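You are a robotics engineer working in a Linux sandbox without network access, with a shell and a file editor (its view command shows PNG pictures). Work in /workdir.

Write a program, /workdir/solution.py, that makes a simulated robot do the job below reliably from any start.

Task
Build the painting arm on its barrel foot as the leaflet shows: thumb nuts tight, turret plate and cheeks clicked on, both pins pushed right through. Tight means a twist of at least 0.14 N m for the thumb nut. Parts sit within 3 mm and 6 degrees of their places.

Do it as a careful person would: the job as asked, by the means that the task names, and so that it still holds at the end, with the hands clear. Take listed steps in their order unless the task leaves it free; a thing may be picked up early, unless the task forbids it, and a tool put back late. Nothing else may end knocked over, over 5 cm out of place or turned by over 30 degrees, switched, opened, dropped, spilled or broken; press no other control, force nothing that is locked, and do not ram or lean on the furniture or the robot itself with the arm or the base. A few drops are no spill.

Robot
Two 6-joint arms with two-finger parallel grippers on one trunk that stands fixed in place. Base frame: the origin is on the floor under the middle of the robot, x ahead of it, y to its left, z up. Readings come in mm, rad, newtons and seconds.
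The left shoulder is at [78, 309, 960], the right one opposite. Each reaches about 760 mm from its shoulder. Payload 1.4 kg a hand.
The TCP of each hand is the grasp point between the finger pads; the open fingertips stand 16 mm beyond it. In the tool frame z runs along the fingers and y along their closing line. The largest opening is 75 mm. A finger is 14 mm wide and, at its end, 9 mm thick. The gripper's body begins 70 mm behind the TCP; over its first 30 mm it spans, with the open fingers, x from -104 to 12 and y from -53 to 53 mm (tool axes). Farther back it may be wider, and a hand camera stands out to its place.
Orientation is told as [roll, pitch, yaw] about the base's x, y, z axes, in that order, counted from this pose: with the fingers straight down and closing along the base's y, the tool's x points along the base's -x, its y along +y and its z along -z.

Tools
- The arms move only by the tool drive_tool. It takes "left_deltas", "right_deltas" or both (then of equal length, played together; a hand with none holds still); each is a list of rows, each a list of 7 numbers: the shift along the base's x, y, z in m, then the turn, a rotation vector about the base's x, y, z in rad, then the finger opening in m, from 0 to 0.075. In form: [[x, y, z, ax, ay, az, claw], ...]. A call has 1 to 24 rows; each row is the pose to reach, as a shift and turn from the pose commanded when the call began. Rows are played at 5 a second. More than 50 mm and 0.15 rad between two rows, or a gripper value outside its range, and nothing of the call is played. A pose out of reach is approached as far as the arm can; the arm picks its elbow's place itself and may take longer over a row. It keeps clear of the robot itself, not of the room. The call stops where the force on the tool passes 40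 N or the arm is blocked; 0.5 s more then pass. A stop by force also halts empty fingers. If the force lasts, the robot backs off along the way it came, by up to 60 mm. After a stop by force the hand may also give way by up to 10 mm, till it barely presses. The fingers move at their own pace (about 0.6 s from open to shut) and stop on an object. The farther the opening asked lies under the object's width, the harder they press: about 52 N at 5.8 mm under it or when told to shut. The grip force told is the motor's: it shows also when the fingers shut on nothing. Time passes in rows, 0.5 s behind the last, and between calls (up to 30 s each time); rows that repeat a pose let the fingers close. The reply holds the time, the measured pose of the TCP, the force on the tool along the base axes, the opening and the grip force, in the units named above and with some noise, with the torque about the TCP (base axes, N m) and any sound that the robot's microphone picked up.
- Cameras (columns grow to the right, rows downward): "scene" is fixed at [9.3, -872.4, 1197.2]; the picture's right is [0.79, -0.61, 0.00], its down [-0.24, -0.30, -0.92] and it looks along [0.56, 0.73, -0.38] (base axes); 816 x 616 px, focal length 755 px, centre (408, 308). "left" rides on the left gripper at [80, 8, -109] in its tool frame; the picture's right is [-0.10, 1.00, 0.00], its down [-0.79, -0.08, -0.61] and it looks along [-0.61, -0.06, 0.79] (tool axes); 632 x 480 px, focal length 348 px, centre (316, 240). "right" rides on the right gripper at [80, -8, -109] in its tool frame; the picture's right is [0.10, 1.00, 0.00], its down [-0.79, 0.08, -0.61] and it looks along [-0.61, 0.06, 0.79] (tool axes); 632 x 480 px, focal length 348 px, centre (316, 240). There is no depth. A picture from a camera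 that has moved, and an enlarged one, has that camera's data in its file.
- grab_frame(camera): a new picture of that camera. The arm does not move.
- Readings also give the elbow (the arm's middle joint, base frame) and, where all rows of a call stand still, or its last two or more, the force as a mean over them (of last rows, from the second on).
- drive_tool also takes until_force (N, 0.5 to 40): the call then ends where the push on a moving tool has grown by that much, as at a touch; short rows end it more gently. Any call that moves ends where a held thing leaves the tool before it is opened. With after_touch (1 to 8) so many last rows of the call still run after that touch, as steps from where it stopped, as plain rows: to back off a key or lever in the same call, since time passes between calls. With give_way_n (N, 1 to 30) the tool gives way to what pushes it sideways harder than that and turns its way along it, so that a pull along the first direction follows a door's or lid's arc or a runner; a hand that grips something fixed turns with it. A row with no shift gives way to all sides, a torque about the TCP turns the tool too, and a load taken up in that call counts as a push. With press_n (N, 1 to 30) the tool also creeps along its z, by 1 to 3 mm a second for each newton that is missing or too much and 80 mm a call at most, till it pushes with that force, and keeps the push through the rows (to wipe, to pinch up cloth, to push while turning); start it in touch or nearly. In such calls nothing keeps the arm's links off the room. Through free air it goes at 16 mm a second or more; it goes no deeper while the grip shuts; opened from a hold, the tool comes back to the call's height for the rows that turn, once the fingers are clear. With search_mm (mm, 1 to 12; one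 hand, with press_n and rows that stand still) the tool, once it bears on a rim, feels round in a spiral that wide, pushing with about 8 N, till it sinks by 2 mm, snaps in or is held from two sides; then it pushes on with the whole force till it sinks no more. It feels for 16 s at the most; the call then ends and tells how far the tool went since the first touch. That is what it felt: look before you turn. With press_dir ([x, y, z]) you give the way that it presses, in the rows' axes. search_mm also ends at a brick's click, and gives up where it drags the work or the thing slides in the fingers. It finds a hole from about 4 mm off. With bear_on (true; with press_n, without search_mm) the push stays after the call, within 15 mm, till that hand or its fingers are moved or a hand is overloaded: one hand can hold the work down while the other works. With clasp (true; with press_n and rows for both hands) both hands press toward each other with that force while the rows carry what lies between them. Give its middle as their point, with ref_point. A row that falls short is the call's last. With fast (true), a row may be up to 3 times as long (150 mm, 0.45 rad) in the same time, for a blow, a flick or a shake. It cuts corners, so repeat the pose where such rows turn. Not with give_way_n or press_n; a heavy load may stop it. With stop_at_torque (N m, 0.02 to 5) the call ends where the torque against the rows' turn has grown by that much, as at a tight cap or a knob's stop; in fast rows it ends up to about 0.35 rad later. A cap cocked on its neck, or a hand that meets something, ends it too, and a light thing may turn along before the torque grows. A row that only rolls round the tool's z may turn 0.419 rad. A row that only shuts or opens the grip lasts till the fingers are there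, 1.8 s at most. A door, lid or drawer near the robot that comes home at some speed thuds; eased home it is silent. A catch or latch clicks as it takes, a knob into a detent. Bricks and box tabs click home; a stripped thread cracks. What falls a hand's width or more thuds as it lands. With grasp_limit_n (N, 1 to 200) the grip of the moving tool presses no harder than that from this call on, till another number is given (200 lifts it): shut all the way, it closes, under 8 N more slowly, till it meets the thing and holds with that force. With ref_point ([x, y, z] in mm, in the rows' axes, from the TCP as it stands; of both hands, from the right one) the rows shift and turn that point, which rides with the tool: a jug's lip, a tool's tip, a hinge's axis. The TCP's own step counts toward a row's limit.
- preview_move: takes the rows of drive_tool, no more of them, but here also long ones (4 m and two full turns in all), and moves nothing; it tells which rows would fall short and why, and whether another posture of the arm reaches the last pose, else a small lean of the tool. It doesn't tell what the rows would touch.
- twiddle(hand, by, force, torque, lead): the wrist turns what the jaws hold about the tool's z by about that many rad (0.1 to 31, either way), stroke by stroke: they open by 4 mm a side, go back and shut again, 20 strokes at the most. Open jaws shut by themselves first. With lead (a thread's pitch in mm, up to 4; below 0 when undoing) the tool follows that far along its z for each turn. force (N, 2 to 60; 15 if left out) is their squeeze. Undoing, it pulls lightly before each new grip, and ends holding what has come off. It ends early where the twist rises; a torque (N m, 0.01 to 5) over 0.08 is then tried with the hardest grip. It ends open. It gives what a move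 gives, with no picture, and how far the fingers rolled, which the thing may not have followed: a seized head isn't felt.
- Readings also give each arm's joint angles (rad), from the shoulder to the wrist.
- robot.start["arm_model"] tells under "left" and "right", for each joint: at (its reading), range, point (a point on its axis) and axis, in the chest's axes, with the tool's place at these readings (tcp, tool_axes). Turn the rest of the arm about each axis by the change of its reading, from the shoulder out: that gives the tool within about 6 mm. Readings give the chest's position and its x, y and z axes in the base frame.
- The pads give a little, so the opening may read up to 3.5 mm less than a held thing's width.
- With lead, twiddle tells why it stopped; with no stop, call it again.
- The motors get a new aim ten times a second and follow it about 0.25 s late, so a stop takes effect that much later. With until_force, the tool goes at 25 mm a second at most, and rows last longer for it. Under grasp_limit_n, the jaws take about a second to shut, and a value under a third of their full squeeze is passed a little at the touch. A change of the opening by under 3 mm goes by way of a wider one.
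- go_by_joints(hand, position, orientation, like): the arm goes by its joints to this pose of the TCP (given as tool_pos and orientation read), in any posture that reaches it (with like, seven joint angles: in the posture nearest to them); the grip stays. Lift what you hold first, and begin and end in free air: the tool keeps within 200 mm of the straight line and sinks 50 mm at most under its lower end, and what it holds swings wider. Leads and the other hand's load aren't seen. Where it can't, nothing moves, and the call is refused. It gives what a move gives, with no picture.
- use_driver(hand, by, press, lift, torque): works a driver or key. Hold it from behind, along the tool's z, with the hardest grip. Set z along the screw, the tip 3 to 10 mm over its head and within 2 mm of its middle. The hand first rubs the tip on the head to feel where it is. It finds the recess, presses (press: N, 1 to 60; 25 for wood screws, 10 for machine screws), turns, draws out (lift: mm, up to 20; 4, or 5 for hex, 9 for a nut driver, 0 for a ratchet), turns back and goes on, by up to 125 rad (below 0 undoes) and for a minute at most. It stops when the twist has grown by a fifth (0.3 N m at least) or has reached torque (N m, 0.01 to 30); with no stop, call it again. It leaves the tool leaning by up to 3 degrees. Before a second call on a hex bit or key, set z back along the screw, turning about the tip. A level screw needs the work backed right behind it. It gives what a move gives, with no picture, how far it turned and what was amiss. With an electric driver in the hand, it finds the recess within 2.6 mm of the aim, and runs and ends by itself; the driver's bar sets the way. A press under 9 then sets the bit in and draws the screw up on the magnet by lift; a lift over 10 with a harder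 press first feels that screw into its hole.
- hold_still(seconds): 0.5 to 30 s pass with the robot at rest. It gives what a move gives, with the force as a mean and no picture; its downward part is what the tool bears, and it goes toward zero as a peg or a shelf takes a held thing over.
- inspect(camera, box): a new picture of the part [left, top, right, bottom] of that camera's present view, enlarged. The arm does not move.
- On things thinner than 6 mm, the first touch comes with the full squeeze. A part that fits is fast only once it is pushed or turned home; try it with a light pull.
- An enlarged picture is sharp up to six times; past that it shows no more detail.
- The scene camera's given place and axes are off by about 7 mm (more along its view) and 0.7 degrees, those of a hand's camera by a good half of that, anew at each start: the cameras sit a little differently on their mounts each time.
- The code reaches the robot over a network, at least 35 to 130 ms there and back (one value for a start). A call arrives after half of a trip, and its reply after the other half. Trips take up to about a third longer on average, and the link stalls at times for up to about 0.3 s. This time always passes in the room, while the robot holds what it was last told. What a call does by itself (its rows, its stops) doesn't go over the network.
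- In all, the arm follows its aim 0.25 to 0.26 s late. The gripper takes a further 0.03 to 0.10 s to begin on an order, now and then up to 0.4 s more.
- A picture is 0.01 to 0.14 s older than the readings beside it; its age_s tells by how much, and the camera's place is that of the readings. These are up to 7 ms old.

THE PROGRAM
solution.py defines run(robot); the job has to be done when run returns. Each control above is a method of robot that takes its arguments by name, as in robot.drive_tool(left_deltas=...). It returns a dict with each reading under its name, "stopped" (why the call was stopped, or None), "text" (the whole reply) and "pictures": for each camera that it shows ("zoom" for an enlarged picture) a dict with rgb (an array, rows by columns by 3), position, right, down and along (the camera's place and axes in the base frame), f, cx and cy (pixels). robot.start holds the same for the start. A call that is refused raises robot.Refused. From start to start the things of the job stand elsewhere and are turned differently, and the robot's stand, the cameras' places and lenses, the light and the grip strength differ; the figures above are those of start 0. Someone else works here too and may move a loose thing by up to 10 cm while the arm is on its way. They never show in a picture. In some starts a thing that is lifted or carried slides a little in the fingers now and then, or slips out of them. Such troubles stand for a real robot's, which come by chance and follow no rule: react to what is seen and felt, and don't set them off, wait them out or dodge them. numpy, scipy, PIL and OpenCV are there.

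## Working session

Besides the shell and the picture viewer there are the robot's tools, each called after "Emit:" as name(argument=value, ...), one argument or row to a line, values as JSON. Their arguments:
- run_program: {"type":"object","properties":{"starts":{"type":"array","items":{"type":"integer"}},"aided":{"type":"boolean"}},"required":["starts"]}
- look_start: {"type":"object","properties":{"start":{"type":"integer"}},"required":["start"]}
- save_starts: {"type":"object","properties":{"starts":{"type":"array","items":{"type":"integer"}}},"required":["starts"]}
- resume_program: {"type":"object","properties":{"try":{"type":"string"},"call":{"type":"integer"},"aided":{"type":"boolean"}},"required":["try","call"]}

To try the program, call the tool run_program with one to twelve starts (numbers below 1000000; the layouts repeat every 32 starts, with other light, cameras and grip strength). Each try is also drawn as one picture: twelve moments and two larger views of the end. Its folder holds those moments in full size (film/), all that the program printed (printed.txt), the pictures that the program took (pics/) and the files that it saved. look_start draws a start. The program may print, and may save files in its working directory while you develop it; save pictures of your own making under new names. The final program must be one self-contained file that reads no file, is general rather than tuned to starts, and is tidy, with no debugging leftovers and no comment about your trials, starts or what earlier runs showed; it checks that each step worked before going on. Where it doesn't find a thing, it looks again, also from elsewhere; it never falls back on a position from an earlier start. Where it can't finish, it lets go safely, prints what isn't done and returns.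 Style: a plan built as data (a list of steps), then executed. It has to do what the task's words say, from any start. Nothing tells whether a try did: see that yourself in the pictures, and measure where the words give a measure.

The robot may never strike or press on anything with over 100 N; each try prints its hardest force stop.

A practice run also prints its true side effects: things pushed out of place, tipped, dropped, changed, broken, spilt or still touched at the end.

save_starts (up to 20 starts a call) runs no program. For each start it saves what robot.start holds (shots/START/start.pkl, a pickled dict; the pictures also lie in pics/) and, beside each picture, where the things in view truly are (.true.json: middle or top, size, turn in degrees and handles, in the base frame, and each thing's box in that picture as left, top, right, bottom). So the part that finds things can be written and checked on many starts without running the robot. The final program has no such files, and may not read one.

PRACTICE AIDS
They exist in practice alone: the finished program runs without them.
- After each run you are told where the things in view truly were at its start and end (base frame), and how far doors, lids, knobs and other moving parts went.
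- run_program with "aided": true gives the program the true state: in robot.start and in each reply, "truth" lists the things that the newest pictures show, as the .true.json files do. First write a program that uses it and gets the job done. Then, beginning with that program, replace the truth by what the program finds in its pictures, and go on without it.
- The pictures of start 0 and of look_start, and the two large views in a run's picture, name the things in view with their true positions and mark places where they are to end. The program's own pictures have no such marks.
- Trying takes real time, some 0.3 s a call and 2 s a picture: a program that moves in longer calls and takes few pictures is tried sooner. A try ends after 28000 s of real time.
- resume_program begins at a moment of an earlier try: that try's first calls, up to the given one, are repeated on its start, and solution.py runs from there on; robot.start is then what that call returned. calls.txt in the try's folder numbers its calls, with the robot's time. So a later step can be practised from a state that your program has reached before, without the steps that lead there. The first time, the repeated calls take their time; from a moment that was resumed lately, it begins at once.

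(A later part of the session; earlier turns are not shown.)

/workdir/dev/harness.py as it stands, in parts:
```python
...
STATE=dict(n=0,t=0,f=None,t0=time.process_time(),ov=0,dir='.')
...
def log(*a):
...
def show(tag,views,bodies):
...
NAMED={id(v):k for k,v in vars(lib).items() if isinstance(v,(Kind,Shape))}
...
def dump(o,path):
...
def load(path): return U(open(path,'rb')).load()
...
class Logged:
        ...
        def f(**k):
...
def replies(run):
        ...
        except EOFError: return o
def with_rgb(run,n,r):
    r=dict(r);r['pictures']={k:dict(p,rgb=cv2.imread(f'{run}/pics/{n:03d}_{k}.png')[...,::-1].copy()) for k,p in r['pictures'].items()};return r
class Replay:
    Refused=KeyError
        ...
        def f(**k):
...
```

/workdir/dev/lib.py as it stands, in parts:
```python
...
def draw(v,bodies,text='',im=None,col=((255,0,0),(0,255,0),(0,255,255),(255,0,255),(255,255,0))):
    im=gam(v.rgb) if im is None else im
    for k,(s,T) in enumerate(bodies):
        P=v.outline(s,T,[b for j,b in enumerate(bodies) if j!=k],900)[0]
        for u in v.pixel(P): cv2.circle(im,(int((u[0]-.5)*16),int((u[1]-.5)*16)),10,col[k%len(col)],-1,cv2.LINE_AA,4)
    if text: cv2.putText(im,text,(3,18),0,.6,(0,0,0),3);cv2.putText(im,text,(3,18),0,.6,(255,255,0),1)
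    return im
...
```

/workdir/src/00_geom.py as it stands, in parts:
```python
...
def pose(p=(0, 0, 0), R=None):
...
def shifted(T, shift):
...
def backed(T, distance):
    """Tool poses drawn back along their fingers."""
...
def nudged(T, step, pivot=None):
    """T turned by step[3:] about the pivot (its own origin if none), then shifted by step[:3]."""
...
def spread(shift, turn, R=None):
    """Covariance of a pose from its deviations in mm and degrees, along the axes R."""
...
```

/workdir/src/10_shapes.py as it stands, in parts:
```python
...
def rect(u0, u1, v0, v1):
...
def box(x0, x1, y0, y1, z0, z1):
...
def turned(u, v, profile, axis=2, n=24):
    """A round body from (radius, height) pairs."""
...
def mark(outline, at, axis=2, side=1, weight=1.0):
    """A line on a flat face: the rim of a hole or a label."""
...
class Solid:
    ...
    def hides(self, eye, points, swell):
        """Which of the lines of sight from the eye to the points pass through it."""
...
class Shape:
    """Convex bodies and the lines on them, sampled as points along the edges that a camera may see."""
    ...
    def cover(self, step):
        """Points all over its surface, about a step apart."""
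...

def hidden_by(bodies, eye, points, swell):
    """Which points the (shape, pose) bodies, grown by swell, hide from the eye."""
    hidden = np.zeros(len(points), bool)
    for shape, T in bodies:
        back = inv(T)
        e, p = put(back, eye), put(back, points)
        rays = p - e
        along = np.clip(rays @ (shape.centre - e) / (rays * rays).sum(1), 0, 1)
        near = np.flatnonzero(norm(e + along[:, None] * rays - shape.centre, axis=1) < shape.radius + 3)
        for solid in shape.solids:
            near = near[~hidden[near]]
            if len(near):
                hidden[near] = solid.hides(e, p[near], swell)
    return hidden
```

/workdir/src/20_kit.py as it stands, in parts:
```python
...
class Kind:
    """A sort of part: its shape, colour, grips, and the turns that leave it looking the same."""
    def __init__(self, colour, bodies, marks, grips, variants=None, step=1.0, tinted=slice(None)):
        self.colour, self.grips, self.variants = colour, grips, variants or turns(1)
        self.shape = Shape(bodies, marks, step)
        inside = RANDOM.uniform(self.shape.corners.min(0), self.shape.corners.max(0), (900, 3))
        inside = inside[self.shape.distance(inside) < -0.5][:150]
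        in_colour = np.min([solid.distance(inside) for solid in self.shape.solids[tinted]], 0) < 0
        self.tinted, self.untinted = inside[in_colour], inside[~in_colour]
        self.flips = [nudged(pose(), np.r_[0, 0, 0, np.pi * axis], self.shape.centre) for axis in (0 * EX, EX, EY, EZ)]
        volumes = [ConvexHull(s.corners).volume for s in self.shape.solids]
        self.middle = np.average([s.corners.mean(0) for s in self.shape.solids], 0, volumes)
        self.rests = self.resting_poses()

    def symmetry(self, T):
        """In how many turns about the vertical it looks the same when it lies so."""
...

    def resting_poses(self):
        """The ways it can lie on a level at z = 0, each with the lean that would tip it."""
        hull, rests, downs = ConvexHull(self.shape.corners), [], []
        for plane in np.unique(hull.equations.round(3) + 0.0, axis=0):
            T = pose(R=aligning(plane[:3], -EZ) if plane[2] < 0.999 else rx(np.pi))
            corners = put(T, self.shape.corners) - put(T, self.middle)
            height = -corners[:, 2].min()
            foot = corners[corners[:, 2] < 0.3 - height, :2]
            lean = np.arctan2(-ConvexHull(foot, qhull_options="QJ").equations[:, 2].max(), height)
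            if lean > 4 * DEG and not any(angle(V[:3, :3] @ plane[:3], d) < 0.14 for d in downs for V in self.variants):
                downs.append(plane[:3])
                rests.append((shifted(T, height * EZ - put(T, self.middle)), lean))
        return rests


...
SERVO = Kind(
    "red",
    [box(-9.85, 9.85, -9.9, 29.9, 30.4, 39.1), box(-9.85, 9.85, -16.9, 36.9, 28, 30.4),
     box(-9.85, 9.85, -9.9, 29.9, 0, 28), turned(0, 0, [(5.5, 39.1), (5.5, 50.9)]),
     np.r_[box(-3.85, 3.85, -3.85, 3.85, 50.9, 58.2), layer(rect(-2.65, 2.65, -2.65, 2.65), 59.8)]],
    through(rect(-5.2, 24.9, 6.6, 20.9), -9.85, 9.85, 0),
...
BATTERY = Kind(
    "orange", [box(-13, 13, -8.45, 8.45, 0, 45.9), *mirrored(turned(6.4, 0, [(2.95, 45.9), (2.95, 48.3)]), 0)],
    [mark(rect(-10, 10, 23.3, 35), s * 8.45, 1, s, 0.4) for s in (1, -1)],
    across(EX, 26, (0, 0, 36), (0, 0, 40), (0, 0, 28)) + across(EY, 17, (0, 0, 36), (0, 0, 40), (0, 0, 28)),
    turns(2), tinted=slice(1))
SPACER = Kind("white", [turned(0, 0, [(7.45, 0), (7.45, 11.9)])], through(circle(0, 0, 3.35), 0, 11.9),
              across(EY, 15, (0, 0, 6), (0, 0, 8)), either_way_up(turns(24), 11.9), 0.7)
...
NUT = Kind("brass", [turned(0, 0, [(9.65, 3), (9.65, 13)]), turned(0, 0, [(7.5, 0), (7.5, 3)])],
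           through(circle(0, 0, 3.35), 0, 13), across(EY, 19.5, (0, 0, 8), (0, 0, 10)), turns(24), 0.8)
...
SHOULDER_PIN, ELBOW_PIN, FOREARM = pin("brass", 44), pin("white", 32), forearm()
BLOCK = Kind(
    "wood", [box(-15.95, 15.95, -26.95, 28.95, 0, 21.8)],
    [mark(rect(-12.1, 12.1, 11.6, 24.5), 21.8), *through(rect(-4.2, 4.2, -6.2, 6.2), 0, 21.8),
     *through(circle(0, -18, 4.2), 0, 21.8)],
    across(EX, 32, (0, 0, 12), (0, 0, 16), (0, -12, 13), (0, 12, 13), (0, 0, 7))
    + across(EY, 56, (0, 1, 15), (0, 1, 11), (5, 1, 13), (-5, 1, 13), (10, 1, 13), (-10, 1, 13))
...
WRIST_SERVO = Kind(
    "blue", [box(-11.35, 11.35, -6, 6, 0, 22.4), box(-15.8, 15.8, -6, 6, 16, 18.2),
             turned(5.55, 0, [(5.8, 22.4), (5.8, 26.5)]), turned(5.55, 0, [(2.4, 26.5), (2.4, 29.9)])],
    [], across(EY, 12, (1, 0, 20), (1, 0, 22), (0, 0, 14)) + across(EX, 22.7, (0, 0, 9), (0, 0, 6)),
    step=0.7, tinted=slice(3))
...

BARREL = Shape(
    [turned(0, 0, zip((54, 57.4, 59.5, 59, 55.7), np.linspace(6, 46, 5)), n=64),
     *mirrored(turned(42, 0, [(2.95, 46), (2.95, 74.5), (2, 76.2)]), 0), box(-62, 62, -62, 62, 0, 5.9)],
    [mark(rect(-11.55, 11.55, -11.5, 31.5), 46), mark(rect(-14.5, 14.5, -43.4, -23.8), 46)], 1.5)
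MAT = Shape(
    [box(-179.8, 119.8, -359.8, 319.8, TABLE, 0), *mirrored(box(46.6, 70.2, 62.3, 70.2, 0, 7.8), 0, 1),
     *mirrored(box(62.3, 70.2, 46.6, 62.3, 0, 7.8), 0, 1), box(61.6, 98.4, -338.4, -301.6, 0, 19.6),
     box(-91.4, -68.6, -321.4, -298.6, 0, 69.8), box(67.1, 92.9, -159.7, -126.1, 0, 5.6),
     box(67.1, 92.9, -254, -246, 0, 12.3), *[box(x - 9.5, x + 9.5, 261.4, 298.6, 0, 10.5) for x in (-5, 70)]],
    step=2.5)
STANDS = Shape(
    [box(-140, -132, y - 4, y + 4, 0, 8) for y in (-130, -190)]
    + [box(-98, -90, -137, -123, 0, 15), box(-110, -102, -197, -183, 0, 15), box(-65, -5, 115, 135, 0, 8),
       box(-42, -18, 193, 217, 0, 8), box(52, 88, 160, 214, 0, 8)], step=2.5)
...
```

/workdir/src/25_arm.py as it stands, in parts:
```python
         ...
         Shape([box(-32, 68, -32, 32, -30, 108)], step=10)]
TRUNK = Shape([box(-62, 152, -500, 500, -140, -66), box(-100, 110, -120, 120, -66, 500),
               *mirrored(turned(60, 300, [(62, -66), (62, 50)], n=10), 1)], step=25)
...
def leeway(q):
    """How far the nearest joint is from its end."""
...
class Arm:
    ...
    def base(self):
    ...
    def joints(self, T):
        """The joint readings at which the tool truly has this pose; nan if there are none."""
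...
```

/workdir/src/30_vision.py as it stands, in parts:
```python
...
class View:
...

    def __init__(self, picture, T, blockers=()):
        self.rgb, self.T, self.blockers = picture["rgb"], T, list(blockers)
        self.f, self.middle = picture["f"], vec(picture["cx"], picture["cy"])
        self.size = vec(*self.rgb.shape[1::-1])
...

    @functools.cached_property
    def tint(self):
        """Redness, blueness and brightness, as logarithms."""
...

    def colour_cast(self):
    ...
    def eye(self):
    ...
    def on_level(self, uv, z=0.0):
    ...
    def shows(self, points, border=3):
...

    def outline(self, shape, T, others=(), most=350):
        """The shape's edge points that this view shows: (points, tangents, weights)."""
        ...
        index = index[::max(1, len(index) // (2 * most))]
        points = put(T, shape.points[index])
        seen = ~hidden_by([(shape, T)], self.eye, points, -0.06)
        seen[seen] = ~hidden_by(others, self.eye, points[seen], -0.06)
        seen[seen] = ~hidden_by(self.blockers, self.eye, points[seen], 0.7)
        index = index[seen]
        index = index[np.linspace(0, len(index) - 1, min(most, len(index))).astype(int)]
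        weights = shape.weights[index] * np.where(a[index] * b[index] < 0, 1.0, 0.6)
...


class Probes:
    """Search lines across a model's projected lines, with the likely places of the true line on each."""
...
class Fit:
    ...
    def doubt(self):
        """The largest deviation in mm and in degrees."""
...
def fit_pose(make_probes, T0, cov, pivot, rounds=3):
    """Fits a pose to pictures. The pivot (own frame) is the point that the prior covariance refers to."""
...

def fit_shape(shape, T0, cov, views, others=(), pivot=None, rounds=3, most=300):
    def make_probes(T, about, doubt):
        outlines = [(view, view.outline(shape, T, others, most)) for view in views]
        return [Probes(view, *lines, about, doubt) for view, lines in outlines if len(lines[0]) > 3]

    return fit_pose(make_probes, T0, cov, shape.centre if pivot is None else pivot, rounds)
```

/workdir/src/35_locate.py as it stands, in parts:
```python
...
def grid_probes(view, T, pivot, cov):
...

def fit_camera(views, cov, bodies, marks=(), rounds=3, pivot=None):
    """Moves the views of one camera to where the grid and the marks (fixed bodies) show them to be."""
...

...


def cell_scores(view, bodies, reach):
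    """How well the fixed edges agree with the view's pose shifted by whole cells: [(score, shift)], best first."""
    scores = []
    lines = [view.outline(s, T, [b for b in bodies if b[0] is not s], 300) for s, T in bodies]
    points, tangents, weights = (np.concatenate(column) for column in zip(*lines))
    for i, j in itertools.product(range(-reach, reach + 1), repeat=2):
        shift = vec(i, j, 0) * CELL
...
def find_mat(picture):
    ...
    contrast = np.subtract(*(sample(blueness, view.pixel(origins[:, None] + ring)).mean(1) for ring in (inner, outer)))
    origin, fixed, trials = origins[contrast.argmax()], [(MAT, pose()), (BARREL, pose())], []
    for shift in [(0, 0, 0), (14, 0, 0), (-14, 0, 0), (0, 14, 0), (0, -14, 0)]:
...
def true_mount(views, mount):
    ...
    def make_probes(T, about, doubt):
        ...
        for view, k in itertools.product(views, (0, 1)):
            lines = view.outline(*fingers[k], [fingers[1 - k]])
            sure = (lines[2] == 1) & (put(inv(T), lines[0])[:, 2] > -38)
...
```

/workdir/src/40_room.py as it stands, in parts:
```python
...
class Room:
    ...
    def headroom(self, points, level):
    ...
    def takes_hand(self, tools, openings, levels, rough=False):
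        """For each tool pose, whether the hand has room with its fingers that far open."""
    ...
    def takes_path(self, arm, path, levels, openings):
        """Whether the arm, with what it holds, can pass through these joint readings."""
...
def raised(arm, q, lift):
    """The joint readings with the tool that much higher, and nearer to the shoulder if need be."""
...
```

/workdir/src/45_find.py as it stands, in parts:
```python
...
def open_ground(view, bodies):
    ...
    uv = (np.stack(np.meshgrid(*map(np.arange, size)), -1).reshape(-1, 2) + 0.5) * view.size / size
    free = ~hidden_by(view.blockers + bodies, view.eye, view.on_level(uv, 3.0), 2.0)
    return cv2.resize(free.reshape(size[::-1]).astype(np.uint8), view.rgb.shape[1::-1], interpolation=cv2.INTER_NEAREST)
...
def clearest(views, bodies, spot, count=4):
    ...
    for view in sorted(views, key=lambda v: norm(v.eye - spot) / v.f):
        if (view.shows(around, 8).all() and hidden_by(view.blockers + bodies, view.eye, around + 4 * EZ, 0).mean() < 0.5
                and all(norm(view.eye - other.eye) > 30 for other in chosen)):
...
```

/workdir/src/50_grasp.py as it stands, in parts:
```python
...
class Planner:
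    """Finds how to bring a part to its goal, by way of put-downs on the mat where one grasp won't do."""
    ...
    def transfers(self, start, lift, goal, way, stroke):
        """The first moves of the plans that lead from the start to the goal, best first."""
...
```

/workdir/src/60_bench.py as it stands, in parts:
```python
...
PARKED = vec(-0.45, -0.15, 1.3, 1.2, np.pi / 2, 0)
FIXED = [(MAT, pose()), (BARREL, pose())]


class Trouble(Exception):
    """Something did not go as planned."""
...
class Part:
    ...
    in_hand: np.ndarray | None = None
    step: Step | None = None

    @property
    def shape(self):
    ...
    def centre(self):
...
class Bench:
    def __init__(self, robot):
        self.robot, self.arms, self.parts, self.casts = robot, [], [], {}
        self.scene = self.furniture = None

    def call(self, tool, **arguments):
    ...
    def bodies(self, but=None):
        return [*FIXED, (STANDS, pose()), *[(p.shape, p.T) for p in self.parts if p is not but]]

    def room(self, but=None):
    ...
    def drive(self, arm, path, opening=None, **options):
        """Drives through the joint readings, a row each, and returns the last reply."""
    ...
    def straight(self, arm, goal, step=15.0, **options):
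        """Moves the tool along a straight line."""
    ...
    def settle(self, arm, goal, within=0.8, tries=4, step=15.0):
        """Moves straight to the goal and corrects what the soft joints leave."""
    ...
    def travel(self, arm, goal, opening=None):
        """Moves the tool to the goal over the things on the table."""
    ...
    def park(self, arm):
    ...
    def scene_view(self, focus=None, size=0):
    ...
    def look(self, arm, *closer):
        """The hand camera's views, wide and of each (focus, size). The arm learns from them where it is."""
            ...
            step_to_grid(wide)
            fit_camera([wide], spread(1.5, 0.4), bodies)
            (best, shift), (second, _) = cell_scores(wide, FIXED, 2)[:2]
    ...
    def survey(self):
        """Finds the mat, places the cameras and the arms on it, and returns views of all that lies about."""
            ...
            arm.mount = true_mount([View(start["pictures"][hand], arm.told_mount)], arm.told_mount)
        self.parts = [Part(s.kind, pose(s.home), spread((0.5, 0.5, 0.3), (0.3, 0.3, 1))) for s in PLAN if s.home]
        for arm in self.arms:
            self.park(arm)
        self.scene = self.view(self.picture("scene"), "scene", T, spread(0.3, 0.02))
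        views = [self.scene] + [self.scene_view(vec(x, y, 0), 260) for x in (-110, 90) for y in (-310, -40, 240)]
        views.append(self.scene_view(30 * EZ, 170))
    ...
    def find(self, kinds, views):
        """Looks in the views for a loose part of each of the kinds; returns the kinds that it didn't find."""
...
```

```bash
cd /workdir; python - <<'E'
import re
p='src/20_kit.py';s=open(p).read()
s=s.replace('''BARREL = Shape(
    [turned(0, 0, zip((54''','''BARREL = Kind(
    "dark",
    [turned(0, 0, zip((54''').replace('''mark(rect(-14.5, 14.5, -43.4, -23.8), 46)], 1.5)''','''mark(rect(-14.5, 14.5, -43.4, -23.8), 46)], [], step=1.5)''')
s=s.replace('''        self.rests = self.resting_poses()

''','''
''').replace('''    def resting_poses(self):''','''    @functools.cached_property
    def rests(self):''')
open(p,'w').write(s)
p='src/35_locate.py';s=open(p).read()
s=s.replace("[(MAT, pose()), (BARREL, pose())], []","[(MAT, pose()), (BARREL.shape, pose())], []")
open(p,'w').write(s)
p='src/60_bench.py';s=open(p).read()
s=s.replace('''FIXED = [(MAT, pose()), (BARREL, pose())]
''','')
s=s.replace('''        self.robot, self.arms, self.parts, self.casts = robot, [], [], {}
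        self.scene = self.furniture = None
''','''        self.robot, self.arms, self.casts = robot, [], {}
        self.scene = self.furniture = None
        self.fitted = {"barrel": Part(BARREL, pose(), spread(0.2, 0.1))}
        self.parts = [self.fitted["barrel"]]
''')
s=s.replace('''        return [*FIXED, (STANDS, pose()), *[(p.shape, p.T) for p in self.parts if p is not but]]
''','''        return [(MAT, pose()), (STANDS, pose()), *[(p.shape, p.T) for p in self.parts if p is not but]]

    def landmarks(self):
        return [(MAT, pose()), (BARREL.shape, self.fitted["barrel"].T)]
''')
s=s.replace("FIXED","self.landmarks()").replace("self.parts = [Part(s.kind","self.parts += [Part(s.kind")
s=s.replace("    step: Step | None = None\n","")
open(p,'w').write(s)
E
cat >> dev/harness.py <<'E'
def checkpoint(b,tag=''):
    path='ck_%d.pkl'%STATE['n'];dump(b,path);log('CHECKPOINT',tag,'cpu %.0f'%time.process_time())
lib.checkpoint=checkpoint
def begin(robot):
    """A fresh Builder, or the one of the checkpoint named in dev/mode.json when resumed."""
    mode=json.load(open('/workdir/dev/mode.json'))
    if robot.start.get('time_s',1)==0: return Builder(Logged(robot)),mode
    run=glob.glob('/workdir/runs/%s*'%mode['run'])[0];b=load('%s/ck_%d.pkl'%(run,mode['call']));b.robot=Logged(robot,mode['call']);return b,mode
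E
cat > src/70_build.py <<'E'
# ---------------------------------------------------------------- handling parts

class Builder(Bench):
    def watch(self, arm, focus, size):
        """Views of the focus by the hand's camera and the fixed one."""
        wide, close = self.look(arm, (focus, size))
        return [close, self.scene_view(focus, size), wide]

    def refit(self, part, views, *doubts):
        """Fits the part to the views from each of the doubts about its pose, and keeps the best fit if it is good."""
        fits = [fit_shape(part.shape, part.T, part.cov + doubt, views, self.bodies(part)) for doubt in doubts]
        fit = max(fits, key=lambda f: f.score - 0.02 * fits.index(f))
        log("refit", name_of(part.kind), [(f.score, gap(part.T, f.T)) for f in fits], fit.support, fit.doubt())  # DEV
        if fit.score < 0.2:
            return False
        part.T, part.cov = fit.T, 2 * fit.cov
        return True

    def grip(self, arm, opening):
        self.drive(arm, [arm.q], opening)

    def standoff(self, arm, grasp, opening):
        room = self.room()
        for back, height in ((60, 70), (45, 60), (35, 45), (35, 0)):
            T = backed(grasp, back)
            T = shifted(T, max(0, height - put(T, 16 * EZ)[2]) * EZ)
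            q = arm.joints(T)
            if leeway(q) > 0.06 and room.takes_path(arm, np.array([q]), ROOMY, [opening]):
                break
        return T

    def pick(self, part, move, lift):
        arm, part.T = move.arm, part.T @ move.relabel
        for other in self.arms:
            if other is not arm:
                self.park(other)
        room, grasp = self.room(part), part.T @ move.grasp
        approach = np.array([backed(grasp, back) for back in (0, 10, 20)])
        opening = next((move.width + extra for extra in (20, 14)
                        if room.takes_hand(approach, move.width + extra + 2, TIGHT).all()), move.width + 8)
        self.travel(arm, self.standoff(arm, grasp, opening), opening)
        views = self.watch(arm, part.centre, 2 * part.shape.radius + 25)
        seen = self.refit(part, views, spread(0.5, 1), spread((4, 4, 1), (2, 2, 8)))
        show("approach", views, [(part.shape, part.T)])  # DEV
        if not seen:
            raise Trouble("the part is no longer where it was")
        grasp = part.T @ move.grasp
        self.settle(arm, backed(grasp, 24), 1.5)
        self.straight(arm, grasp, 6, until_force=12)
        self.settle(arm, grasp, 1.0, 2)
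        log("at grasp", gap(arm.tool(), grasp), arm.force)  # DEV
        self.grip(arm, max(move.width - 7, 0))
        log("closed", move.width, arm.width, gap(arm.tool(), grasp), arm.force)  # DEV
        views = self.look(arm, (part.centre, 2 * part.shape.radius + 15))
        tool = arm.tool()
        miss = gap(pose(), inv(tool) @ grasp) * (1, 0, 1, 0, 1, 0)
        part.T = tool @ nudged(pose(), miss) @ inv(move.grasp)
        part.cov = spread((0.6, 0.6, 0.6), (1, 1.5, 1), tool[:3, :3])
        self.refit(part, views, spread(0, 0))
        show("closed", views, [(part.shape, part.T), *arm.bodies()[:2]])  # DEV
        arm.load, part.in_hand = part, inv(tool) @ part.T
        self.straight(arm, shifted(tool, lift * EZ), 10)
        log("lifted", arm.width, gap(pose(), part.in_hand @ move.grasp))  # DEV

    def goal(self, step):
        return self.fitted[step.on].T @ pose(step.place)

    def sight(self, arm, step):
        """Measures the held part and the one that takes it."""
        part, parent = arm.load, self.fitted[step.on]
        mouth = put(shifted(self.goal(step), -step.stroke * step.way), step.nose)
        views = self.watch(arm, (mouth + part.centre) / 2, 2 * part.shape.radius + norm(mouth - part.centre) / 2 + 25)
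        self.refit(parent, views, spread(0.2, 0.2))
        R = arm.tool()[:3, :3]
        self.refit(part, views, spread(0.4, 0.7), spread((3, 0.7, 3), (1.5, 8, 1.5), R))
        part.in_hand = inv(arm.tool()) @ part.T
        show("sight", views, [(part.shape, part.T), (parent.shape, parent.T)])  # DEV
        log("MISS", self.miss(part, step), arm.force)  # DEV

    def miss(self, part, step):
        return gap(part.T @ pose(step.nose), self.goal(step) @ pose(step.nose))

    def tool_at(self, arm, step, short):
        """The tool's pose with the held part that far short of its place."""
        return shifted(self.goal(step), -short * step.way) @ inv(arm.load.in_hand)

    def insert(self, arm, step):
        part = arm.load
        self.travel(arm, self.tool_at(arm, step, step.stroke + 12))
        self.sight(arm, step)
        for attempt in range(3):
            for _ in range(3):
                self.settle(arm, self.tool_at(arm, step, step.stroke + 3), 0.7, 2)
                self.sight(arm, step)
                miss = self.miss(part, step)
                if norm(np.cross(miss[:3], step.way)) < 0.7:
                    break
            self.straight(arm, self.tool_at(arm, step, step.slack - 3), 4, until_force=step.force + 2)
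            log("pushed", self.miss(part, step), arm.force)  # DEV
            self.sight(arm, step)
            if self.miss(part, step)[:3] @ step.way < 1.5 + step.slack:
                return
        raise Trouble("it would not go in")

    def release(self, arm):
        part = arm.load
        self.grip(arm, arm.width + 10)
        arm.load = None
        self.straight(arm, backed(arm.tool(), 35), 10)
        return part

    def fit(self, step):
        loose = [p for p in self.parts if p.kind is step.kind and p not in self.fitted.values()]
        part = min(loose, key=lambda p: norm(p.T[:3, 3] - (step.home or 0)))
        planner = Planner(self.room(part), self.arms, step.kind)
        moves = planner.transfers(part.T, step.lift, shifted(self.goal(step), -step.slack * step.way), step.way, step.stroke)
        move = moves[0]
        log("plan", move.arm.hand, move.cost, move.width, move.rest, part.T @ move.relabel @ move.grasp)  # DEV
        self.pick(part, move, step.lift)
        checkpoint(self, "held")  # DEV
        self.insert(move.arm, step)
        self.release(move.arm)
        views = self.watch(move.arm, part.centre, 2 * part.shape.radius + 25)
        self.refit(part, views, spread(0.5, 1), spread(2, 3))
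        show("placed", views, [(part.shape, part.T)])  # DEV
        log("PLACED", step.name, self.miss(part, step))  # DEV
        self.fitted[step.name] = part

    def build(self):
        if not self.arms:
            self.find([SERVO, FOREARM, BATTERY, NUT, NUT, BLOCK, WRIST_SERVO, SPACER, SPACER], self.survey()[1:])
        for step in PLAN:
            if step.name not in self.fitted:
                checkpoint(self, step.name)  # DEV
                self.fit(step)
E
cat >> dev/harness.py <<'E'
lib.name_of=lambda k:NAMED[id(k)]
E
cat > solution.py <<'E'
import sys
sys.path.insert(0,'/workdir/dev')
from harness import *
def run(robot):
    b,mode=begin(robot)
    try:
        if mode.get('script'): exec(open('/workdir/dev/'+mode['script']).read(),dict(globals(),b=b,mode=mode))
        else:
            if mode.get('upto'): del PLAN[mode['upto']:]
            b.build()
    except Exception: log(traceback.format_exc());print(traceback.format_exc()[-200:])
    log('END cpu',time.process_time())
E
sed -i 's/if mode.get(.upto.): del PLAN\[mode\[.upto.\]:\]/lib.UPTO=mode.get("upto")/' solution.py
sed -i 's/        for step in PLAN:\n            if step.name not in self.fitted/XX/' src/70_build.py
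python - <<'E'
p='/workdir/src/70_build.py';s=open(p).read()
s=s.replace('''                checkpoint(self, step.name)  # DEV
''','''                checkpoint(self, step.name)  # DEV
                if step.name == UPTO: return  # DEV
''');open(p,'w').write(s)
E
echo '{"upto":"far thumb nut"}' > dev/mode.json; cd dev && python -c "
import time;t=time.time()
from harness import *
print(time.time()-t)"
```

```text
1.799678087234497
```

Emit:
run_program(
  starts=[1],
)

```text
start 1: the program ran to its end; ended at 84 s after 66 calls; force stops 0; side effects: none; picture: runs/010_start1/film.png
truly, at the start (base frame, mm): base servo middle [286.0, 227.0, 782.0], turned 26.0 degrees; battery middle [339.0, 6.0, 776.0], turned 22.0 degrees; spacer middle [612.0, 184.0, 746.0], turned 121.0 degrees; spacer middle [258.0, 64.0, 746.0], turned -40.0 degrees; bridge plate middle [425.0, 170.0, 762.0], turned -90.0 degrees; bearing ring middle [430.0, 250.0, 763.0], turned -90.0 degrees; upper link middle [540.0, -275.0, 809.0], turned -90.0 degrees; forearm middle [609.0, -69.0, 754.0], turned 154.0 degrees; shoulder pin middle [346.0, -85.0, 767.0], turned -90.0 degrees; elbow pin middle [340.0, -145.0, 767.0], turned -90.0 degrees; wrist block middle [618.0, 105.0, 751.0], turned -133.0 degrees; wrist servo middle [381.0, -183.0, 767.0], turned -42.0 degrees; pink wrist brush middle [380.0, -265.0, 799.0], turned -90.0 degrees; thumb nut middle [365.0, 250.0, 758.0], turned 142.0 degrees; thumb nut middle [426.0, 427.0, 746.0], turned 127.0 degrees; turret plate middle [530.0, 232.0, 765.0], turned -90.0 degrees
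truly, at the end (base frame, mm): base servo middle [286.0, 227.0, 782.0], turned 26.0 degrees; battery middle [339.0, 6.0, 776.0], turned 22.0 degrees; spacer middle [612.0, 184.0, 746.0], turned 121.0 degrees; spacer middle [258.0, 64.0, 746.0], turned -40.0 degrees; bridge plate middle [425.0, 170.0, 762.0], turned -90.0 degrees; bearing ring middle [430.0, 250.0, 763.0], turned -90.0 degrees; upper link middle [540.0, -275.0, 809.0], turned -90.0 degrees; forearm middle [609.0, -69.0, 754.0], turned 154.0 degrees; shoulder pin middle [346.0, -85.0, 767.0], turned -90.0 degrees; elbow pin middle [340.0, -145.0, 767.0], turned -90.0 degrees; wrist block middle [618.0, 105.0, 751.0], turned -133.0 degrees; wrist servo middle [381.0, -183.0, 767.0], turned -42.0 degrees; pink wrist brush middle [380.0, -265.0, 799.0], turned -90.0 degrees; thumb nut middle [365.0, 250.0, 758.0], turned 142.0 degrees; thumb nut middle [426.0, 427.0, 746.0], turned 127.0 degrees; turret plate middle [530.0, 232.0, 765.0], turned -90.0 degrees
^^^^^^^^^^^^^^^^^^^^^^^^^^^^^^^^^^^^^^^^^^^^^
  File "/workdir/src/60_bench.py", line 93, in travel
    raise Trouble("there is no free way for the arm")
lib.Trouble: there is no free way for the arm
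```

```bash
cd /workdir; cut -c1-200 runs/010_start1/log.txt | tail -48
```

```text
66 find red [-167.5 160.0 28.0] (0.10 92.25 [-170.6 198.7 10.2|87.4 -55.4 86.8])
66 find red [167.0 -75.0 21.3] (0.03 38.92 [158.7 -111.5 -1.7|-41.9 82.8 41.5])
66 find red [210.0 -110.0 0.0] (0.13 130.58 [205.7 -149.5 -2.9|-48.6 79.6 49.2])
66 find red [138.3 -78.3 49.0] (0.07 70.74 [109.4 -101.4 -2.0|-86.9 -56.5 -86.4])
66 find red [-207.5 205.0 49.0] (0.07 47.56 [-176.7 204.8 10.0|58.8 -59.1 -75.3])
66 find red [-165.0 210.0 42.0] (0.06 39.71 [-154.9 171.6 16.4|21.9 -142.9 -90.9])
66 find red [197.0 -135.1 -1.4] (0.39 306.41 [166.8 -119.6 1.3|87.5 58.3 -89.7])
66 find orange [-121.5 -39.6 15.2] (0.42 335.59 [-120.8 -39.0 0.1|-0.3 -0.1 112.3])
66 find brass [-35.0 382.3 -4.8] (0.48 297.70 [-34.5 381.9 -12.1|2.0 0.8 121.6])
66 find brass [166.1 313.6 -5.4] (0.19 120.14 [167.9 325.8 -6.0|39.1 -42.5 64.6])
66 find brass [185.0 282.9 -2.0] (0.13 80.32 [192.7 280.8 -6.1|-9.6 -54.5 -32.3])
66 find brass [158.1 426.2 -0.4] (0.15 56.98 [157.5 430.0 6.1|50.9 -33.9 89.6])
66 find brass [-92.3 204.6 6.5] (0.47 225.11 [-94.9 205.0 -0.2|-1.3 1.7 -148.0])
66 find wood [149.6 67.0 -0.3] (0.48 356.51 [156.9 59.3 10.1|65.9 167.3 -0.0])
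66 find blue [-78.0 -229.2 12.8] (0.46 265.75 [-78.9 -227.9 0.2|-0.4 -0.1 47.5])
66 find white [149.6 139.6 -4.7] (0.48 289.40 [151.8 139.1 0.2|-1.0 179.8 0.0])
66 find white [119.5 -340.7 -0.2] (0.09 22.46 [117.0 -338.6 -4.6|25.8 -86.5 14.3])
66 find white [165.1 -89.5 -5.2] (0.06 32.75 [170.6 -89.7 -4.9|34.0 -84.1 22.7])
66 find white [140.7 413.5 -2.5] (0.07 51.12 [139.8 418.3 -4.6|73.3 -63.2 64.4])
66 find white [159.7 286.0 -4.5] (0.07 50.35 [165.8 280.9 -4.7|-54.9 -75.2 -44.6])
66 find white [64.7 -362.5 3.1] (0.21 49.40 [61.4 -355.2 -0.9|6.0 -179.9 -0.2])
66 find white [157.9 -136.2 -5.0] (0.06 51.44 [162.0 -130.6 7.4|109.7 -21.4 105.9])
66 find white [127.2 -71.7 -3.1] (0.06 13.36 [122.9 -86.6 -4.8|-41.9 -81.4 -30.8])
66 find white [128.7 41.0 -5.6] None
66 find white [-207.4 -5.6 3.3] (0.04 41.41 [-201.0 -2.4 -4.5|2.7 -90.0 -9.1])
66 find white [107.5 193.9 16.9] (0.08 62.39 [104.6 194.8 22.4|133.4 -52.2 50.8])
66 find white [-211.2 52.3 3.2] (0.08 66.34 [-213.6 54.3 -4.5|-123.5 -9.8 124.6])
66 find white [137.0 75.5 -7.0] (0.06 47.61 [138.6 85.7 -4.9|99.8 49.7 -105.4])
66 CHECKPOINT battery cpu 149
66 plan right 0.85 17 None [-120.3 -40.7 50.9|-144.5 96.9 12.2]
66 Traceback (most recent call last):
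  File "solution.py", line 10, in run
    b.build()
    ~~~~~~~^^
  File "/workdir/src/70_build.py", line 136, in build
    self.fit(step)
    ~~~~~~~~^^^^^^
  File "/workdir/src/70_build.py", line 119, in fit
    self.pick(part, move, step.lift)
    ~~~~~~~~~^^^^^^^^^^^^^^^^^^^^^^^
  File "/workdir/src/70_build.py", line 41, in pick
    self.travel(arm, self.standoff(arm, grasp, opening), opening)
    ~~~~~~~~~~~^^^^^^^^^^^^^^^^^^^^^^^^^^^^^^^^^^^^^^^^^^^^^^^^^^
  File "/workdir/src/60_bench.py", line 93, in travel
    raise Trouble("there is no free way for the arm")
lib.Trouble: there is no free way for the arm

66 END cpu 150.35
```

```bash
cd /workdir/dev; cat > t1.py <<'E'
from harness import *
STATE['dir']='/workdir/view'
b=load('/workdir/runs/010_start1/ck_66.pkl');st=PLAN[0];part=[p for p in b.parts if p.kind is BATTERY][0]
m=Planner(b.room(part),b.arms,st.kind).transfers(part.T,20,b.goal(st),st.way,st.stroke)[0];arm=m.arm
g=part.T@m.relabel@m.grasp;T=b.standoff(arm,g,37);q=arm.joints(T);print(q,leeway(q),T,arm.joints(g),arm.q)
room=b.room()
for end in (arm.q,q):
  for lift in (0,30,60,100,150,220):
    u=raised(arm,end,lift);print(lift,u,u is not None and [room.takes_path(arm,np.array([u]),L,[75]) for L in (TIGHT,WIDE)])
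E
python t1.py
```

```text
[ 0.88  0.63  1.54  0.86  1.45 -1.19] 0.6744101354278542 [[   0.37   -0.93   -0.06 -118.13]
 [  -0.91   -0.38    0.16  -46.23]
 [  -0.17   -0.     -0.99   85.41]
 [   0.      0.      0.      1.  ]] [ 0.89  0.7   1.58  0.76  1.45 -1.17] [-0.45 -0.15  1.29  1.2   1.57  0.  ]
0 [-0.45 -0.15  1.29  1.2   1.57  0.  ] [True, True]
30 [-0.45 -0.05  1.06  1.35  1.57  0.  ] [True, True]
60 None False
100 None False
150 None False
220 None False
0 [ 0.88  0.63  1.54  0.86  1.45 -1.19] [False, False]
30 [ 0.88  0.59  1.47  0.96  1.44 -1.19] [False, False]
60 [ 0.88  0.57  1.39  1.07  1.44 -1.19] [False, False]
100 [ 0.88  0.55  1.26  1.22  1.44 -1.19] [False, False]
150 [ 0.88  0.58  1.02  1.43  1.44 -1.19] [False, False]
220 None False
```

```bash
cd /workdir/dev; cat >> t1.py <<'E'
u=raised(arm,q,100);print('---')
for k,(s,P) in enumerate(arm.bodies(u)):
    pts=put(P,s.cover(20));h=room.headroom(pts,3);print(k,h.min(),pts[h.argmin()])
print([ (name_of(p.kind),p.T[:3,3]) for p in b.parts], arm.chest[:3,3])
E
sed -i 's/^lib.name_of=/name_of=lib.name_of=/' harness.py; python t1.py | sed -n '/---/,$p'
```

```text
---
0 154.46139245012645 [-154.3   -64.61  168.46]
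1 146.94154680759277 [-82.09 -34.99 168.74]
2 180.7821822807722 [-99.16 -59.79 240.9 ]
3 239.63898249309443 [-98.97 -59.75 299.76]
4 245.70019374170346 [-54.74   0.57 332.42]
5 -269.7834970643656 [-325.89 -202.39  452.02]
6 -360.4672485789086 [-322.38 -195.6   361.33]
[('BARREL', array([0., 0., 0.])), ('BRIDGE', array([-35., 125.,   8.])), ('RING', array([-30., 205.,   8.])), ('TURRET', array([ 70., 180.,   8.])), ('CHEEK', array([ 70., 280.,   1.])), ('CHEEK', array([ -5., 280.,   1.])), ('LINK', array([  80., -320.,    0.])), ('SHOULDER_PIN', array([-130., -130.,   15.])), ('ELBOW_PIN', array([-130., -190.,   15.])), ('BRUSH', array([ -80., -310.,   70.])), ('SERVO', array([-164.9 ,  186.3 ,    0.74])), ('FOREARM', array([ 166.79, -119.56,    1.3 ])), ('BATTERY', array([-120.78,  -38.97,    0.09])), ('NUT', array([-34.45, 381.85, -12.06])), ('NUT', array([-94.95, 205.02,  -0.24])), ('BLOCK', array([156.89,  59.28,  10.09])), ('WRIST_SERVO', array([ -78.94, -227.91,    0.22])), ('SPACER', array([151.76, 139.11,   0.19]))] [-445.62  -69.57  207.8 ]
```

```bash
cd /workdir; python - <<'E'
p='src/10_shapes.py';s=open(p).read()
s=s.replace('''def hidden_by(bodies, eye, points, swell):
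    """Which points the (shape, pose) bodies, grown by swell, hide from the eye."""
    hidden = np.zeros(len(points), bool)
    for shape, T in bodies:
        back = inv(T)
        e, p = put(back, eye), put(back, points)
        rays = p - e
        along = np.clip(rays @ (shape.centre - e) / (rays * rays).sum(1), 0, 1)
        near = np.flatnonzero(norm(e + along[:, None] * rays - shape.centre, axis=1) < shape.radius + 3)
        for solid in shape.solids:
            near = near[~hidden[near]]
            if len(near):
                hidden[near] = solid.hides(e, p[near], swell)
    return hidden
''','''def placed(bodies, swell=-0.06):
    """The convex pieces of (shape, pose) bodies, as obstacles to sight: (solid, pose into its frame, swell)."""
    return [(solid, back, swell) for shape, T in bodies for back in [inv(T)] for solid in shape.solids]


def before(obstacles, eye, centre, radius):
    """Those obstacles that may hide some of a ball from the eye."""
    if not obstacles:
        return []
    backs, middles, radii = (np.array(column) for column in zip(*[(b, s.centre, s.radius) for s, b, _ in obstacles]))
    middles = np.einsum("kji,kj->ki", backs[:, :3, :3], middles - backs[:, :3, 3])
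    along = np.clip((middles - eye) @ (centre - eye) / norm(centre - eye) ** 2, 0, 1)
    near = norm(eye + along[:, None] * (centre - eye) - middles, axis=1) < radii + along * radius + 2
    return [o for o in itertools.compress(obstacles, near) if o[0].hides(put(o[1], eye), put(o[1], [centre]), radius)[0]]


def hidden_by(obstacles, eye, points):
    hidden = np.zeros(len(points), bool)
    for solid, back, swell in obstacles:
        hidden |= solid.hides(put(back, eye), put(back, points), swell)
    return hidden
''')
open(p,'w').write(s)
p='src/30_vision.py';s=open(p).read()
s=s.replace('''    def outline(self, shape, T, others=(), most=350):''','''    def obstacles(self, bodies, centre, radius):
        """What may hide a ball from this view: pieces of the bodies and of the robot."""
        return before(placed(bodies) + placed(self.blockers, 0.7), self.eye, centre, radius)

    def outline(self, shape, T, obstacles, most=350):''')
s=s.replace('''        points = put(T, shape.points[index])
        seen = ~hidden_by([(shape, T)], self.eye, points, -0.06)
        seen[seen] = ~hidden_by(others, self.eye, points[seen], -0.06)
        seen[seen] = ~hidden_by(self.blockers, self.eye, points[seen], 0.7)
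        index = index[seen]
''','''        index = index[~hidden_by(placed([(shape, T)]) + obstacles, self.eye, put(T, shape.points[index]))]
''')
s=s.replace('''def fit_shape(shape, T0, cov, views, others=(), pivot=None, rounds=3, most=300):
    def make_probes(T, about, doubt):
        outlines = [(view, view.outline(shape, T, others, most)) for view in views]
        return [Probes(view, *lines, about, doubt) for view, lines in outlines if len(lines[0]) > 3]

    return fit_pose(make_probes, T0, cov, shape.centre if pivot is None else pivot, rounds)
''','''def sights_of(views, bodies, centre, radius):
    return [(view, view.obstacles(bodies, centre, radius)) for view in views]


def fit_shape(shape, T0, cov, sights, rounds=3, most=300):
    """Fits a shape's pose to (view, obstacles) pairs. The covariance is taken about the shape's centre."""
    def make_probes(T, about, doubt):
        outlines = [(view, view.outline(shape, T, obstacles, most)) for view, obstacles in sights]
        return [Probes(view, *lines, about, doubt) for view, lines in outlines if len(lines[0]) > 3]

    return fit_pose(make_probes, T0, cov, shape.centre, rounds)
''')
open(p,'w').write(s)
p='src/35_locate.py';s=open(p).read()
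s=s.replace('''    def make_probes(T, about, doubt):
        probes = []
        for view in views:
            probes += grid_probes(view, T, about, doubt)
            for shape, place in marks:
                lines = view.outline(shape, T @ place, [(s, T @ P) for s, P in bodies if s is not shape], 200)
                if len(lines[0]) > 3:
                    probes.append(Probes(view, *lines[:2], 0.5 * lines[2], about, doubt))
        return probes

''','''    def make_probes(T, about, doubt):
        probes = [p for view in views for p in grid_probes(view, T, about, doubt)]
        for view, (points, tangents, weights) in outlines:
            ok = view.shows(put(T, points), 5)
            if ok.sum() > 3:
                probes.append(Probes(view, put(T, points[ok]), tangents[ok] @ T[:3, :3].T, weights[ok] / 2, about, doubt))
        return probes

    outlines = [(view, outline_of(view, marks, bodies, 200)) for view in views]
''')
s=s.replace('''def fit_camera(views, cov, bodies, marks=(), rounds=3, pivot=None):''','''def outline_of(view, marks, bodies, most):
    """The edges that the view shows of the marks, which are some of the bodies."""
    lines = [view.outline(s, T, view.obstacles([b for b in bodies if b[0] is not s], put(T, s.centre), s.radius), most)
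             for s, T in marks]
    return [np.concatenate(column) for column in zip(*lines)]


def fit_camera(views, cov, bodies, marks, rounds=3, pivot=None):''')
s=s.replace('''    scores = []
    lines = [view.outline(s, T, [b for b in bodies if b[0] is not s], 300) for s, T in bodies]
    points, tangents, weights = (np.concatenate(column) for column in zip(*lines))
''','''    scores, (points, tangents, weights) = [], outline_of(view, bodies, bodies, 300)
''')
s=s.replace("lines = view.outline(*fingers[k], [fingers[1 - k]])","lines = view.outline(*fingers[k], placed([fingers[1 - k]]))")
open(p,'w').write(s)
p='src/60_bench.py';s=open(p).read()
s=s.replace("fit_camera([wide], spread(1.5, 0.4), bodies)","fit_camera([wide], spread(1.5, 0.4), bodies, self.landmarks()[:1])")
s=s.replace('''            self.park(arm)
        return views''','''            self.park(arm)
        self.furniture[0] = TRUNK, pose(np.mean([arm.base()[:3, 3] for arm in self.arms], 0))
        return views''')
open(p,'w').write(s)
p='src/25_arm.py';s=open(p).read()
s=s.replace("box(-100, 110, -120, 120, -66, 500)","turned(0, 0, [(112, -66), (112, 500)], n=12)")
open(p,'w').write(s)
p='src/45_find.py';s=open(p).read()
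s=s.replace("hidden_by(view.blockers + bodies, view.eye, view.on_level(uv, 3.0), 2.0)","hidden_by(placed(view.blockers + bodies, 2.0), view.eye, view.on_level(uv, 3.0))")
s=s.replace("hidden_by(view.blockers + bodies, view.eye, around + 4 * EZ, 0)","hidden_by(view.obstacles(bodies, spot, 14), view.eye, around + 4 * EZ)")
open(p,'w').write(s)
p='src/70_build.py';s=open(p).read()
s=s.replace('''        fits = [fit_shape(part.shape, part.T, part.cov + doubt, views, self.bodies(part)) for doubt in doubts]
''','''        sights = sights_of(views, self.bodies(part), part.centre, part.shape.radius + 8)
        fits = [fit_shape(part.shape, part.T, part.cov + doubt, sights) for doubt in doubts]
''')
open(p,'w').write(s)
p='dev/lib.py';s=open(p).read()
s=s.replace("v.outline(s,T,[b for j,b in enumerate(bodies) if j!=k],900)","v.outline(s,T,v.obstacles([b for j,b in enumerate(bodies) if j!=k],put(T,s.centre),s.radius),900)")
open(p,'w').write(s)
E
cat > dev/s_survey.py <<'E'
views=b.survey();dump((b,views),'survey.pkl')
E
cd dev; cat > t1.py <<'E'
from harness import *
for run in ('010_start1','009_start0','009_start3'):
    t=time.time();b=Builder(Replay('/workdir/runs/'+run));V=b.survey();dump((b,V),f'/workdir/runs/{run}/survey.pkl');print(time.time()-t,b.furniture[0][1][:3,3])
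E
python t1.py; grep look ../view/log.txt | cut -c1-90 | head -12;  grep look ../runs/010_start1/log.txt | cut -c1-90 | head -12
```

```text
17 look right False 0.60 366.20 [-18.2 27.6 4.2|1.8 1.4 -6.2] 19.46
22 look right False 0.60 281.21 [0.1 0.1 -1.2|0.2 0.4 -0.2] 3.66
25 look right False 0.60 270.95 [-1.4 0.4 -0.6|0.4 -0.4 0.0] 3.48
30 look right False 0.68 174.93 [0.2 -0.8 0.7|0.2 -0.0 0.0] 2.56
33 look right False 0.64 129.27 [0.7 2.7 0.5|0.0 0.0 0.2] 2.13
38 look right False 0.61 198.11 [-0.4 -0.6 -0.1|-0.0 -0.2 -0.0] 1.65
43 look left False 0.52 295.16 [-17.6 23.8 3.0|-0.6 -2.7 0.2] 19.20
48 look left False 0.49 234.60 [-0.8 0.7 -0.0|-0.0 0.4 0.0] 4.01
51 look left False 0.54 218.82 [1.0 1.0 0.1|-0.3 -0.0 -0.2] 3.40
56 look left False 0.60 125.78 [-0.0 -0.6 -0.2|0.2 0.3 0.0] 2.53
59 look left False 0.60 99.81 [0.4 0.8 -0.0|0.1 0.1 0.1] 2.21
64 look left False 0.55 169.28 [-0.8 0.6 -0.3|0.0 0.0 0.1] 1.82[ WARN:0@3.243] global loadsave.cpp:275 findDecoder imread_('/workdir/runs/010_start1/pics/005_scene.png'): can't open/read file: check file path/integrity
Traceback (most recent call last):
  File "/workdir/dev/t1.py", line 3, in <module>
    t=time.time();b=Builder(Replay('/workdir/runs/'+run));V=b.survey();dump((b,V),f'/workdir/runs/{run}/survey.pkl');print(time.time()-t,b.furniture[0][1][:3,3])
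                                                            ~~~~~~~~^^
  File "/workdir/src/60_bench.py", line 194, in survey
    self.scene = self.view(self.picture("scene"), "scene", T, spread(0.3, 0.02))
                           ~~~~~~~~~~~~^^^^^^^^^
  File "/workdir/src/60_bench.py", line 120, in picture
    reply = self.call("inspect", camera=camera, box=box) if box else self.call("grab_frame", camera=camera)
                                                                     ~~~~~~~~~^^^^^^^^^^^^^^^^^^^^^^^^^^^^^
  File "/workdir/src/60_bench.py", line 35, in call
    reply = getattr(self.robot, tool)(**arguments)
  File "/workdir/dev/harness.py", line 70, in f
    return with_rgb(s.run,n,r)
  File "/workdir/dev/harness.py", line 60, in with_rgb
    r=dict(r);r['pictures']={k:dict(p,rgb=cv2.imread(f'{run}/pics/{n:03d}_{k}.png')[...,::-1].copy()) for k,p in r['pictures'].items()};return r
                                          ~~~~~~~~~~~~~~~~~~~~~~~~~~~~~~~~~~~~~~~~~^^^^^^^^^^
TypeError: 'NoneType' object is not subscriptable
```

```bash
cd /workdir; ls runs/010_start1 runs/010_start1/pics runs/009_start0/pics| tr '\n' ' '; head -8 runs/010_start1/calls.txt | cut -c1-100
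```

```text
runs/009_start0/pics: 000_left.json 000_left.png 000_right.json 000_right.png 000_scene.json 000_scene.png 006_scene.json 006_scene.png 007_zoom.json 007_zoom.png 008_zoom.json 008_zoom.png 009_zoom.json 009_zoom.png 010_zoom.json 010_zoom.png 011_zoom.json 011_zoom.png 012_zoom.json 012_zoom.png 013_zoom.json 013_zoom.png 017_right.json 017_right.png 021_right.json 021_right.png 023_right.json 023_right.png 027_right.json 027_right.png 029_right.json 029_right.png 033_right.json 033_right.png 035_right.json 035_right.png 039_right.json 039_right.png 041_right.json 041_right.png 045_right.json 045_right.png 051_left.json 051_left.png 055_left.json 055_left.png 059_left.json 059_left.png 062_left.json 062_left.png 065_left.json 065_left.png 068_left.json 068_left.png 072_left.json 072_left.png 074_left.json 074_left.png  runs/010_start1: calls.txt ck_66.pkl film film.png log.txt pics printed.txt replies.pkl solution.py  runs/010_start1/pics: 000_left.json 000_left.png 000_right.json 000_right.png 000_scene.json 000_scene.png 006_scene.json 006_scene.png 007_zoom.json 007_zoom.png 008_zoom.json 008_zoom.png 009_zoom.json 009_zoom.png 010_zoom.json 010_zoom.png 011_zoom.json 011_zoom.png 012_zoom.json 012_zoom.png 013_zoom.json 013_zoom.png 017_right.json 017_right.png 019_right.json 019_right.png 023_right.json 023_right.png 025_right.json 025_right.png 029_right.json 029_right.png 033_right.json 033_right.png 035_right.json 035_right.png 039_right.json 039_right.png 042_right.json 042_right.png 044_right.json 044_right.png 051_left.json 051_left.png 054_left.json 054_left.png 057_left.json 057_left.png 061_left.json 061_left.png 064_left.json 064_left.png 067_left.json 067_left.png 070_left.json 070_left.png 074_left.json 074_left.png 076_left.json 076_left.png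 1 6.3 s drive_tool
2 7.4 s drive_tool
3 10.1 s drive_tool
4 11.0 s drive_tool
5 11.0 s grab_frame
6 11.1 s inspect
7 11.2 s inspect
8 11.3 s inspect
```

```bash
cd /workdir/dev; python - <<'E'
s=open('harness.py').read()
s=s.replace('''def with_rgb(run,n,r):
    r=dict(r);r['pictures']={k:dict(p,rgb=cv2.imread(f'{run}/pics/{n:03d}_{k}.png')[...,::-1].copy()) for k,p in r['pictures'].items()};return r
''','''@functools.cache
def pic_numbers(run):
    nums=sorted({int(os.path.basename(f).split('_')[0]) for f in glob.glob(run+'/pics/*.png')});calls=[x[0] for x in replies(run) if x[1] in('grab_frame','inspect')]
    return {0:0,**dict(zip(calls,nums[len(nums)-len(calls):]))}
def with_rgb(run,n,r):
    r=dict(r);r['pictures']={k:dict(p,rgb=cv2.imread(f'{run}/pics/{pic_numbers(run)[n]:03d}_{k}.png')[...,::-1].copy()) for k,p in r['pictures'].items()};return r
''');open('harness.py','w').write(s)
E
sed -i "s/,'009_start0','009_start3'/,/" t1.py; python t1.py; grep look ../view/log.txt | cut -c1-90 | head -4; echo '{"script":"s_survey.py"}' > mode.json
```

```text
11.79454779624939 [-456.37  -48.2   206.8 ]
17 look right False 0.59 363.66 [-18.2 27.7 4.2|1.8 1.4 -6.2] 19.46
22 look right False 0.61 279.79 [0.1 0.1 -1.2|0.2 0.4 -0.2] 3.66
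25 look right False 0.60 268.77 [-1.4 0.4 -0.6|0.4 -0.4 0.0] 3.48
30 look right False 0.66 170.58 [0.1 -0.8 0.7|0.2 -0.0 0.0] 2.56
```

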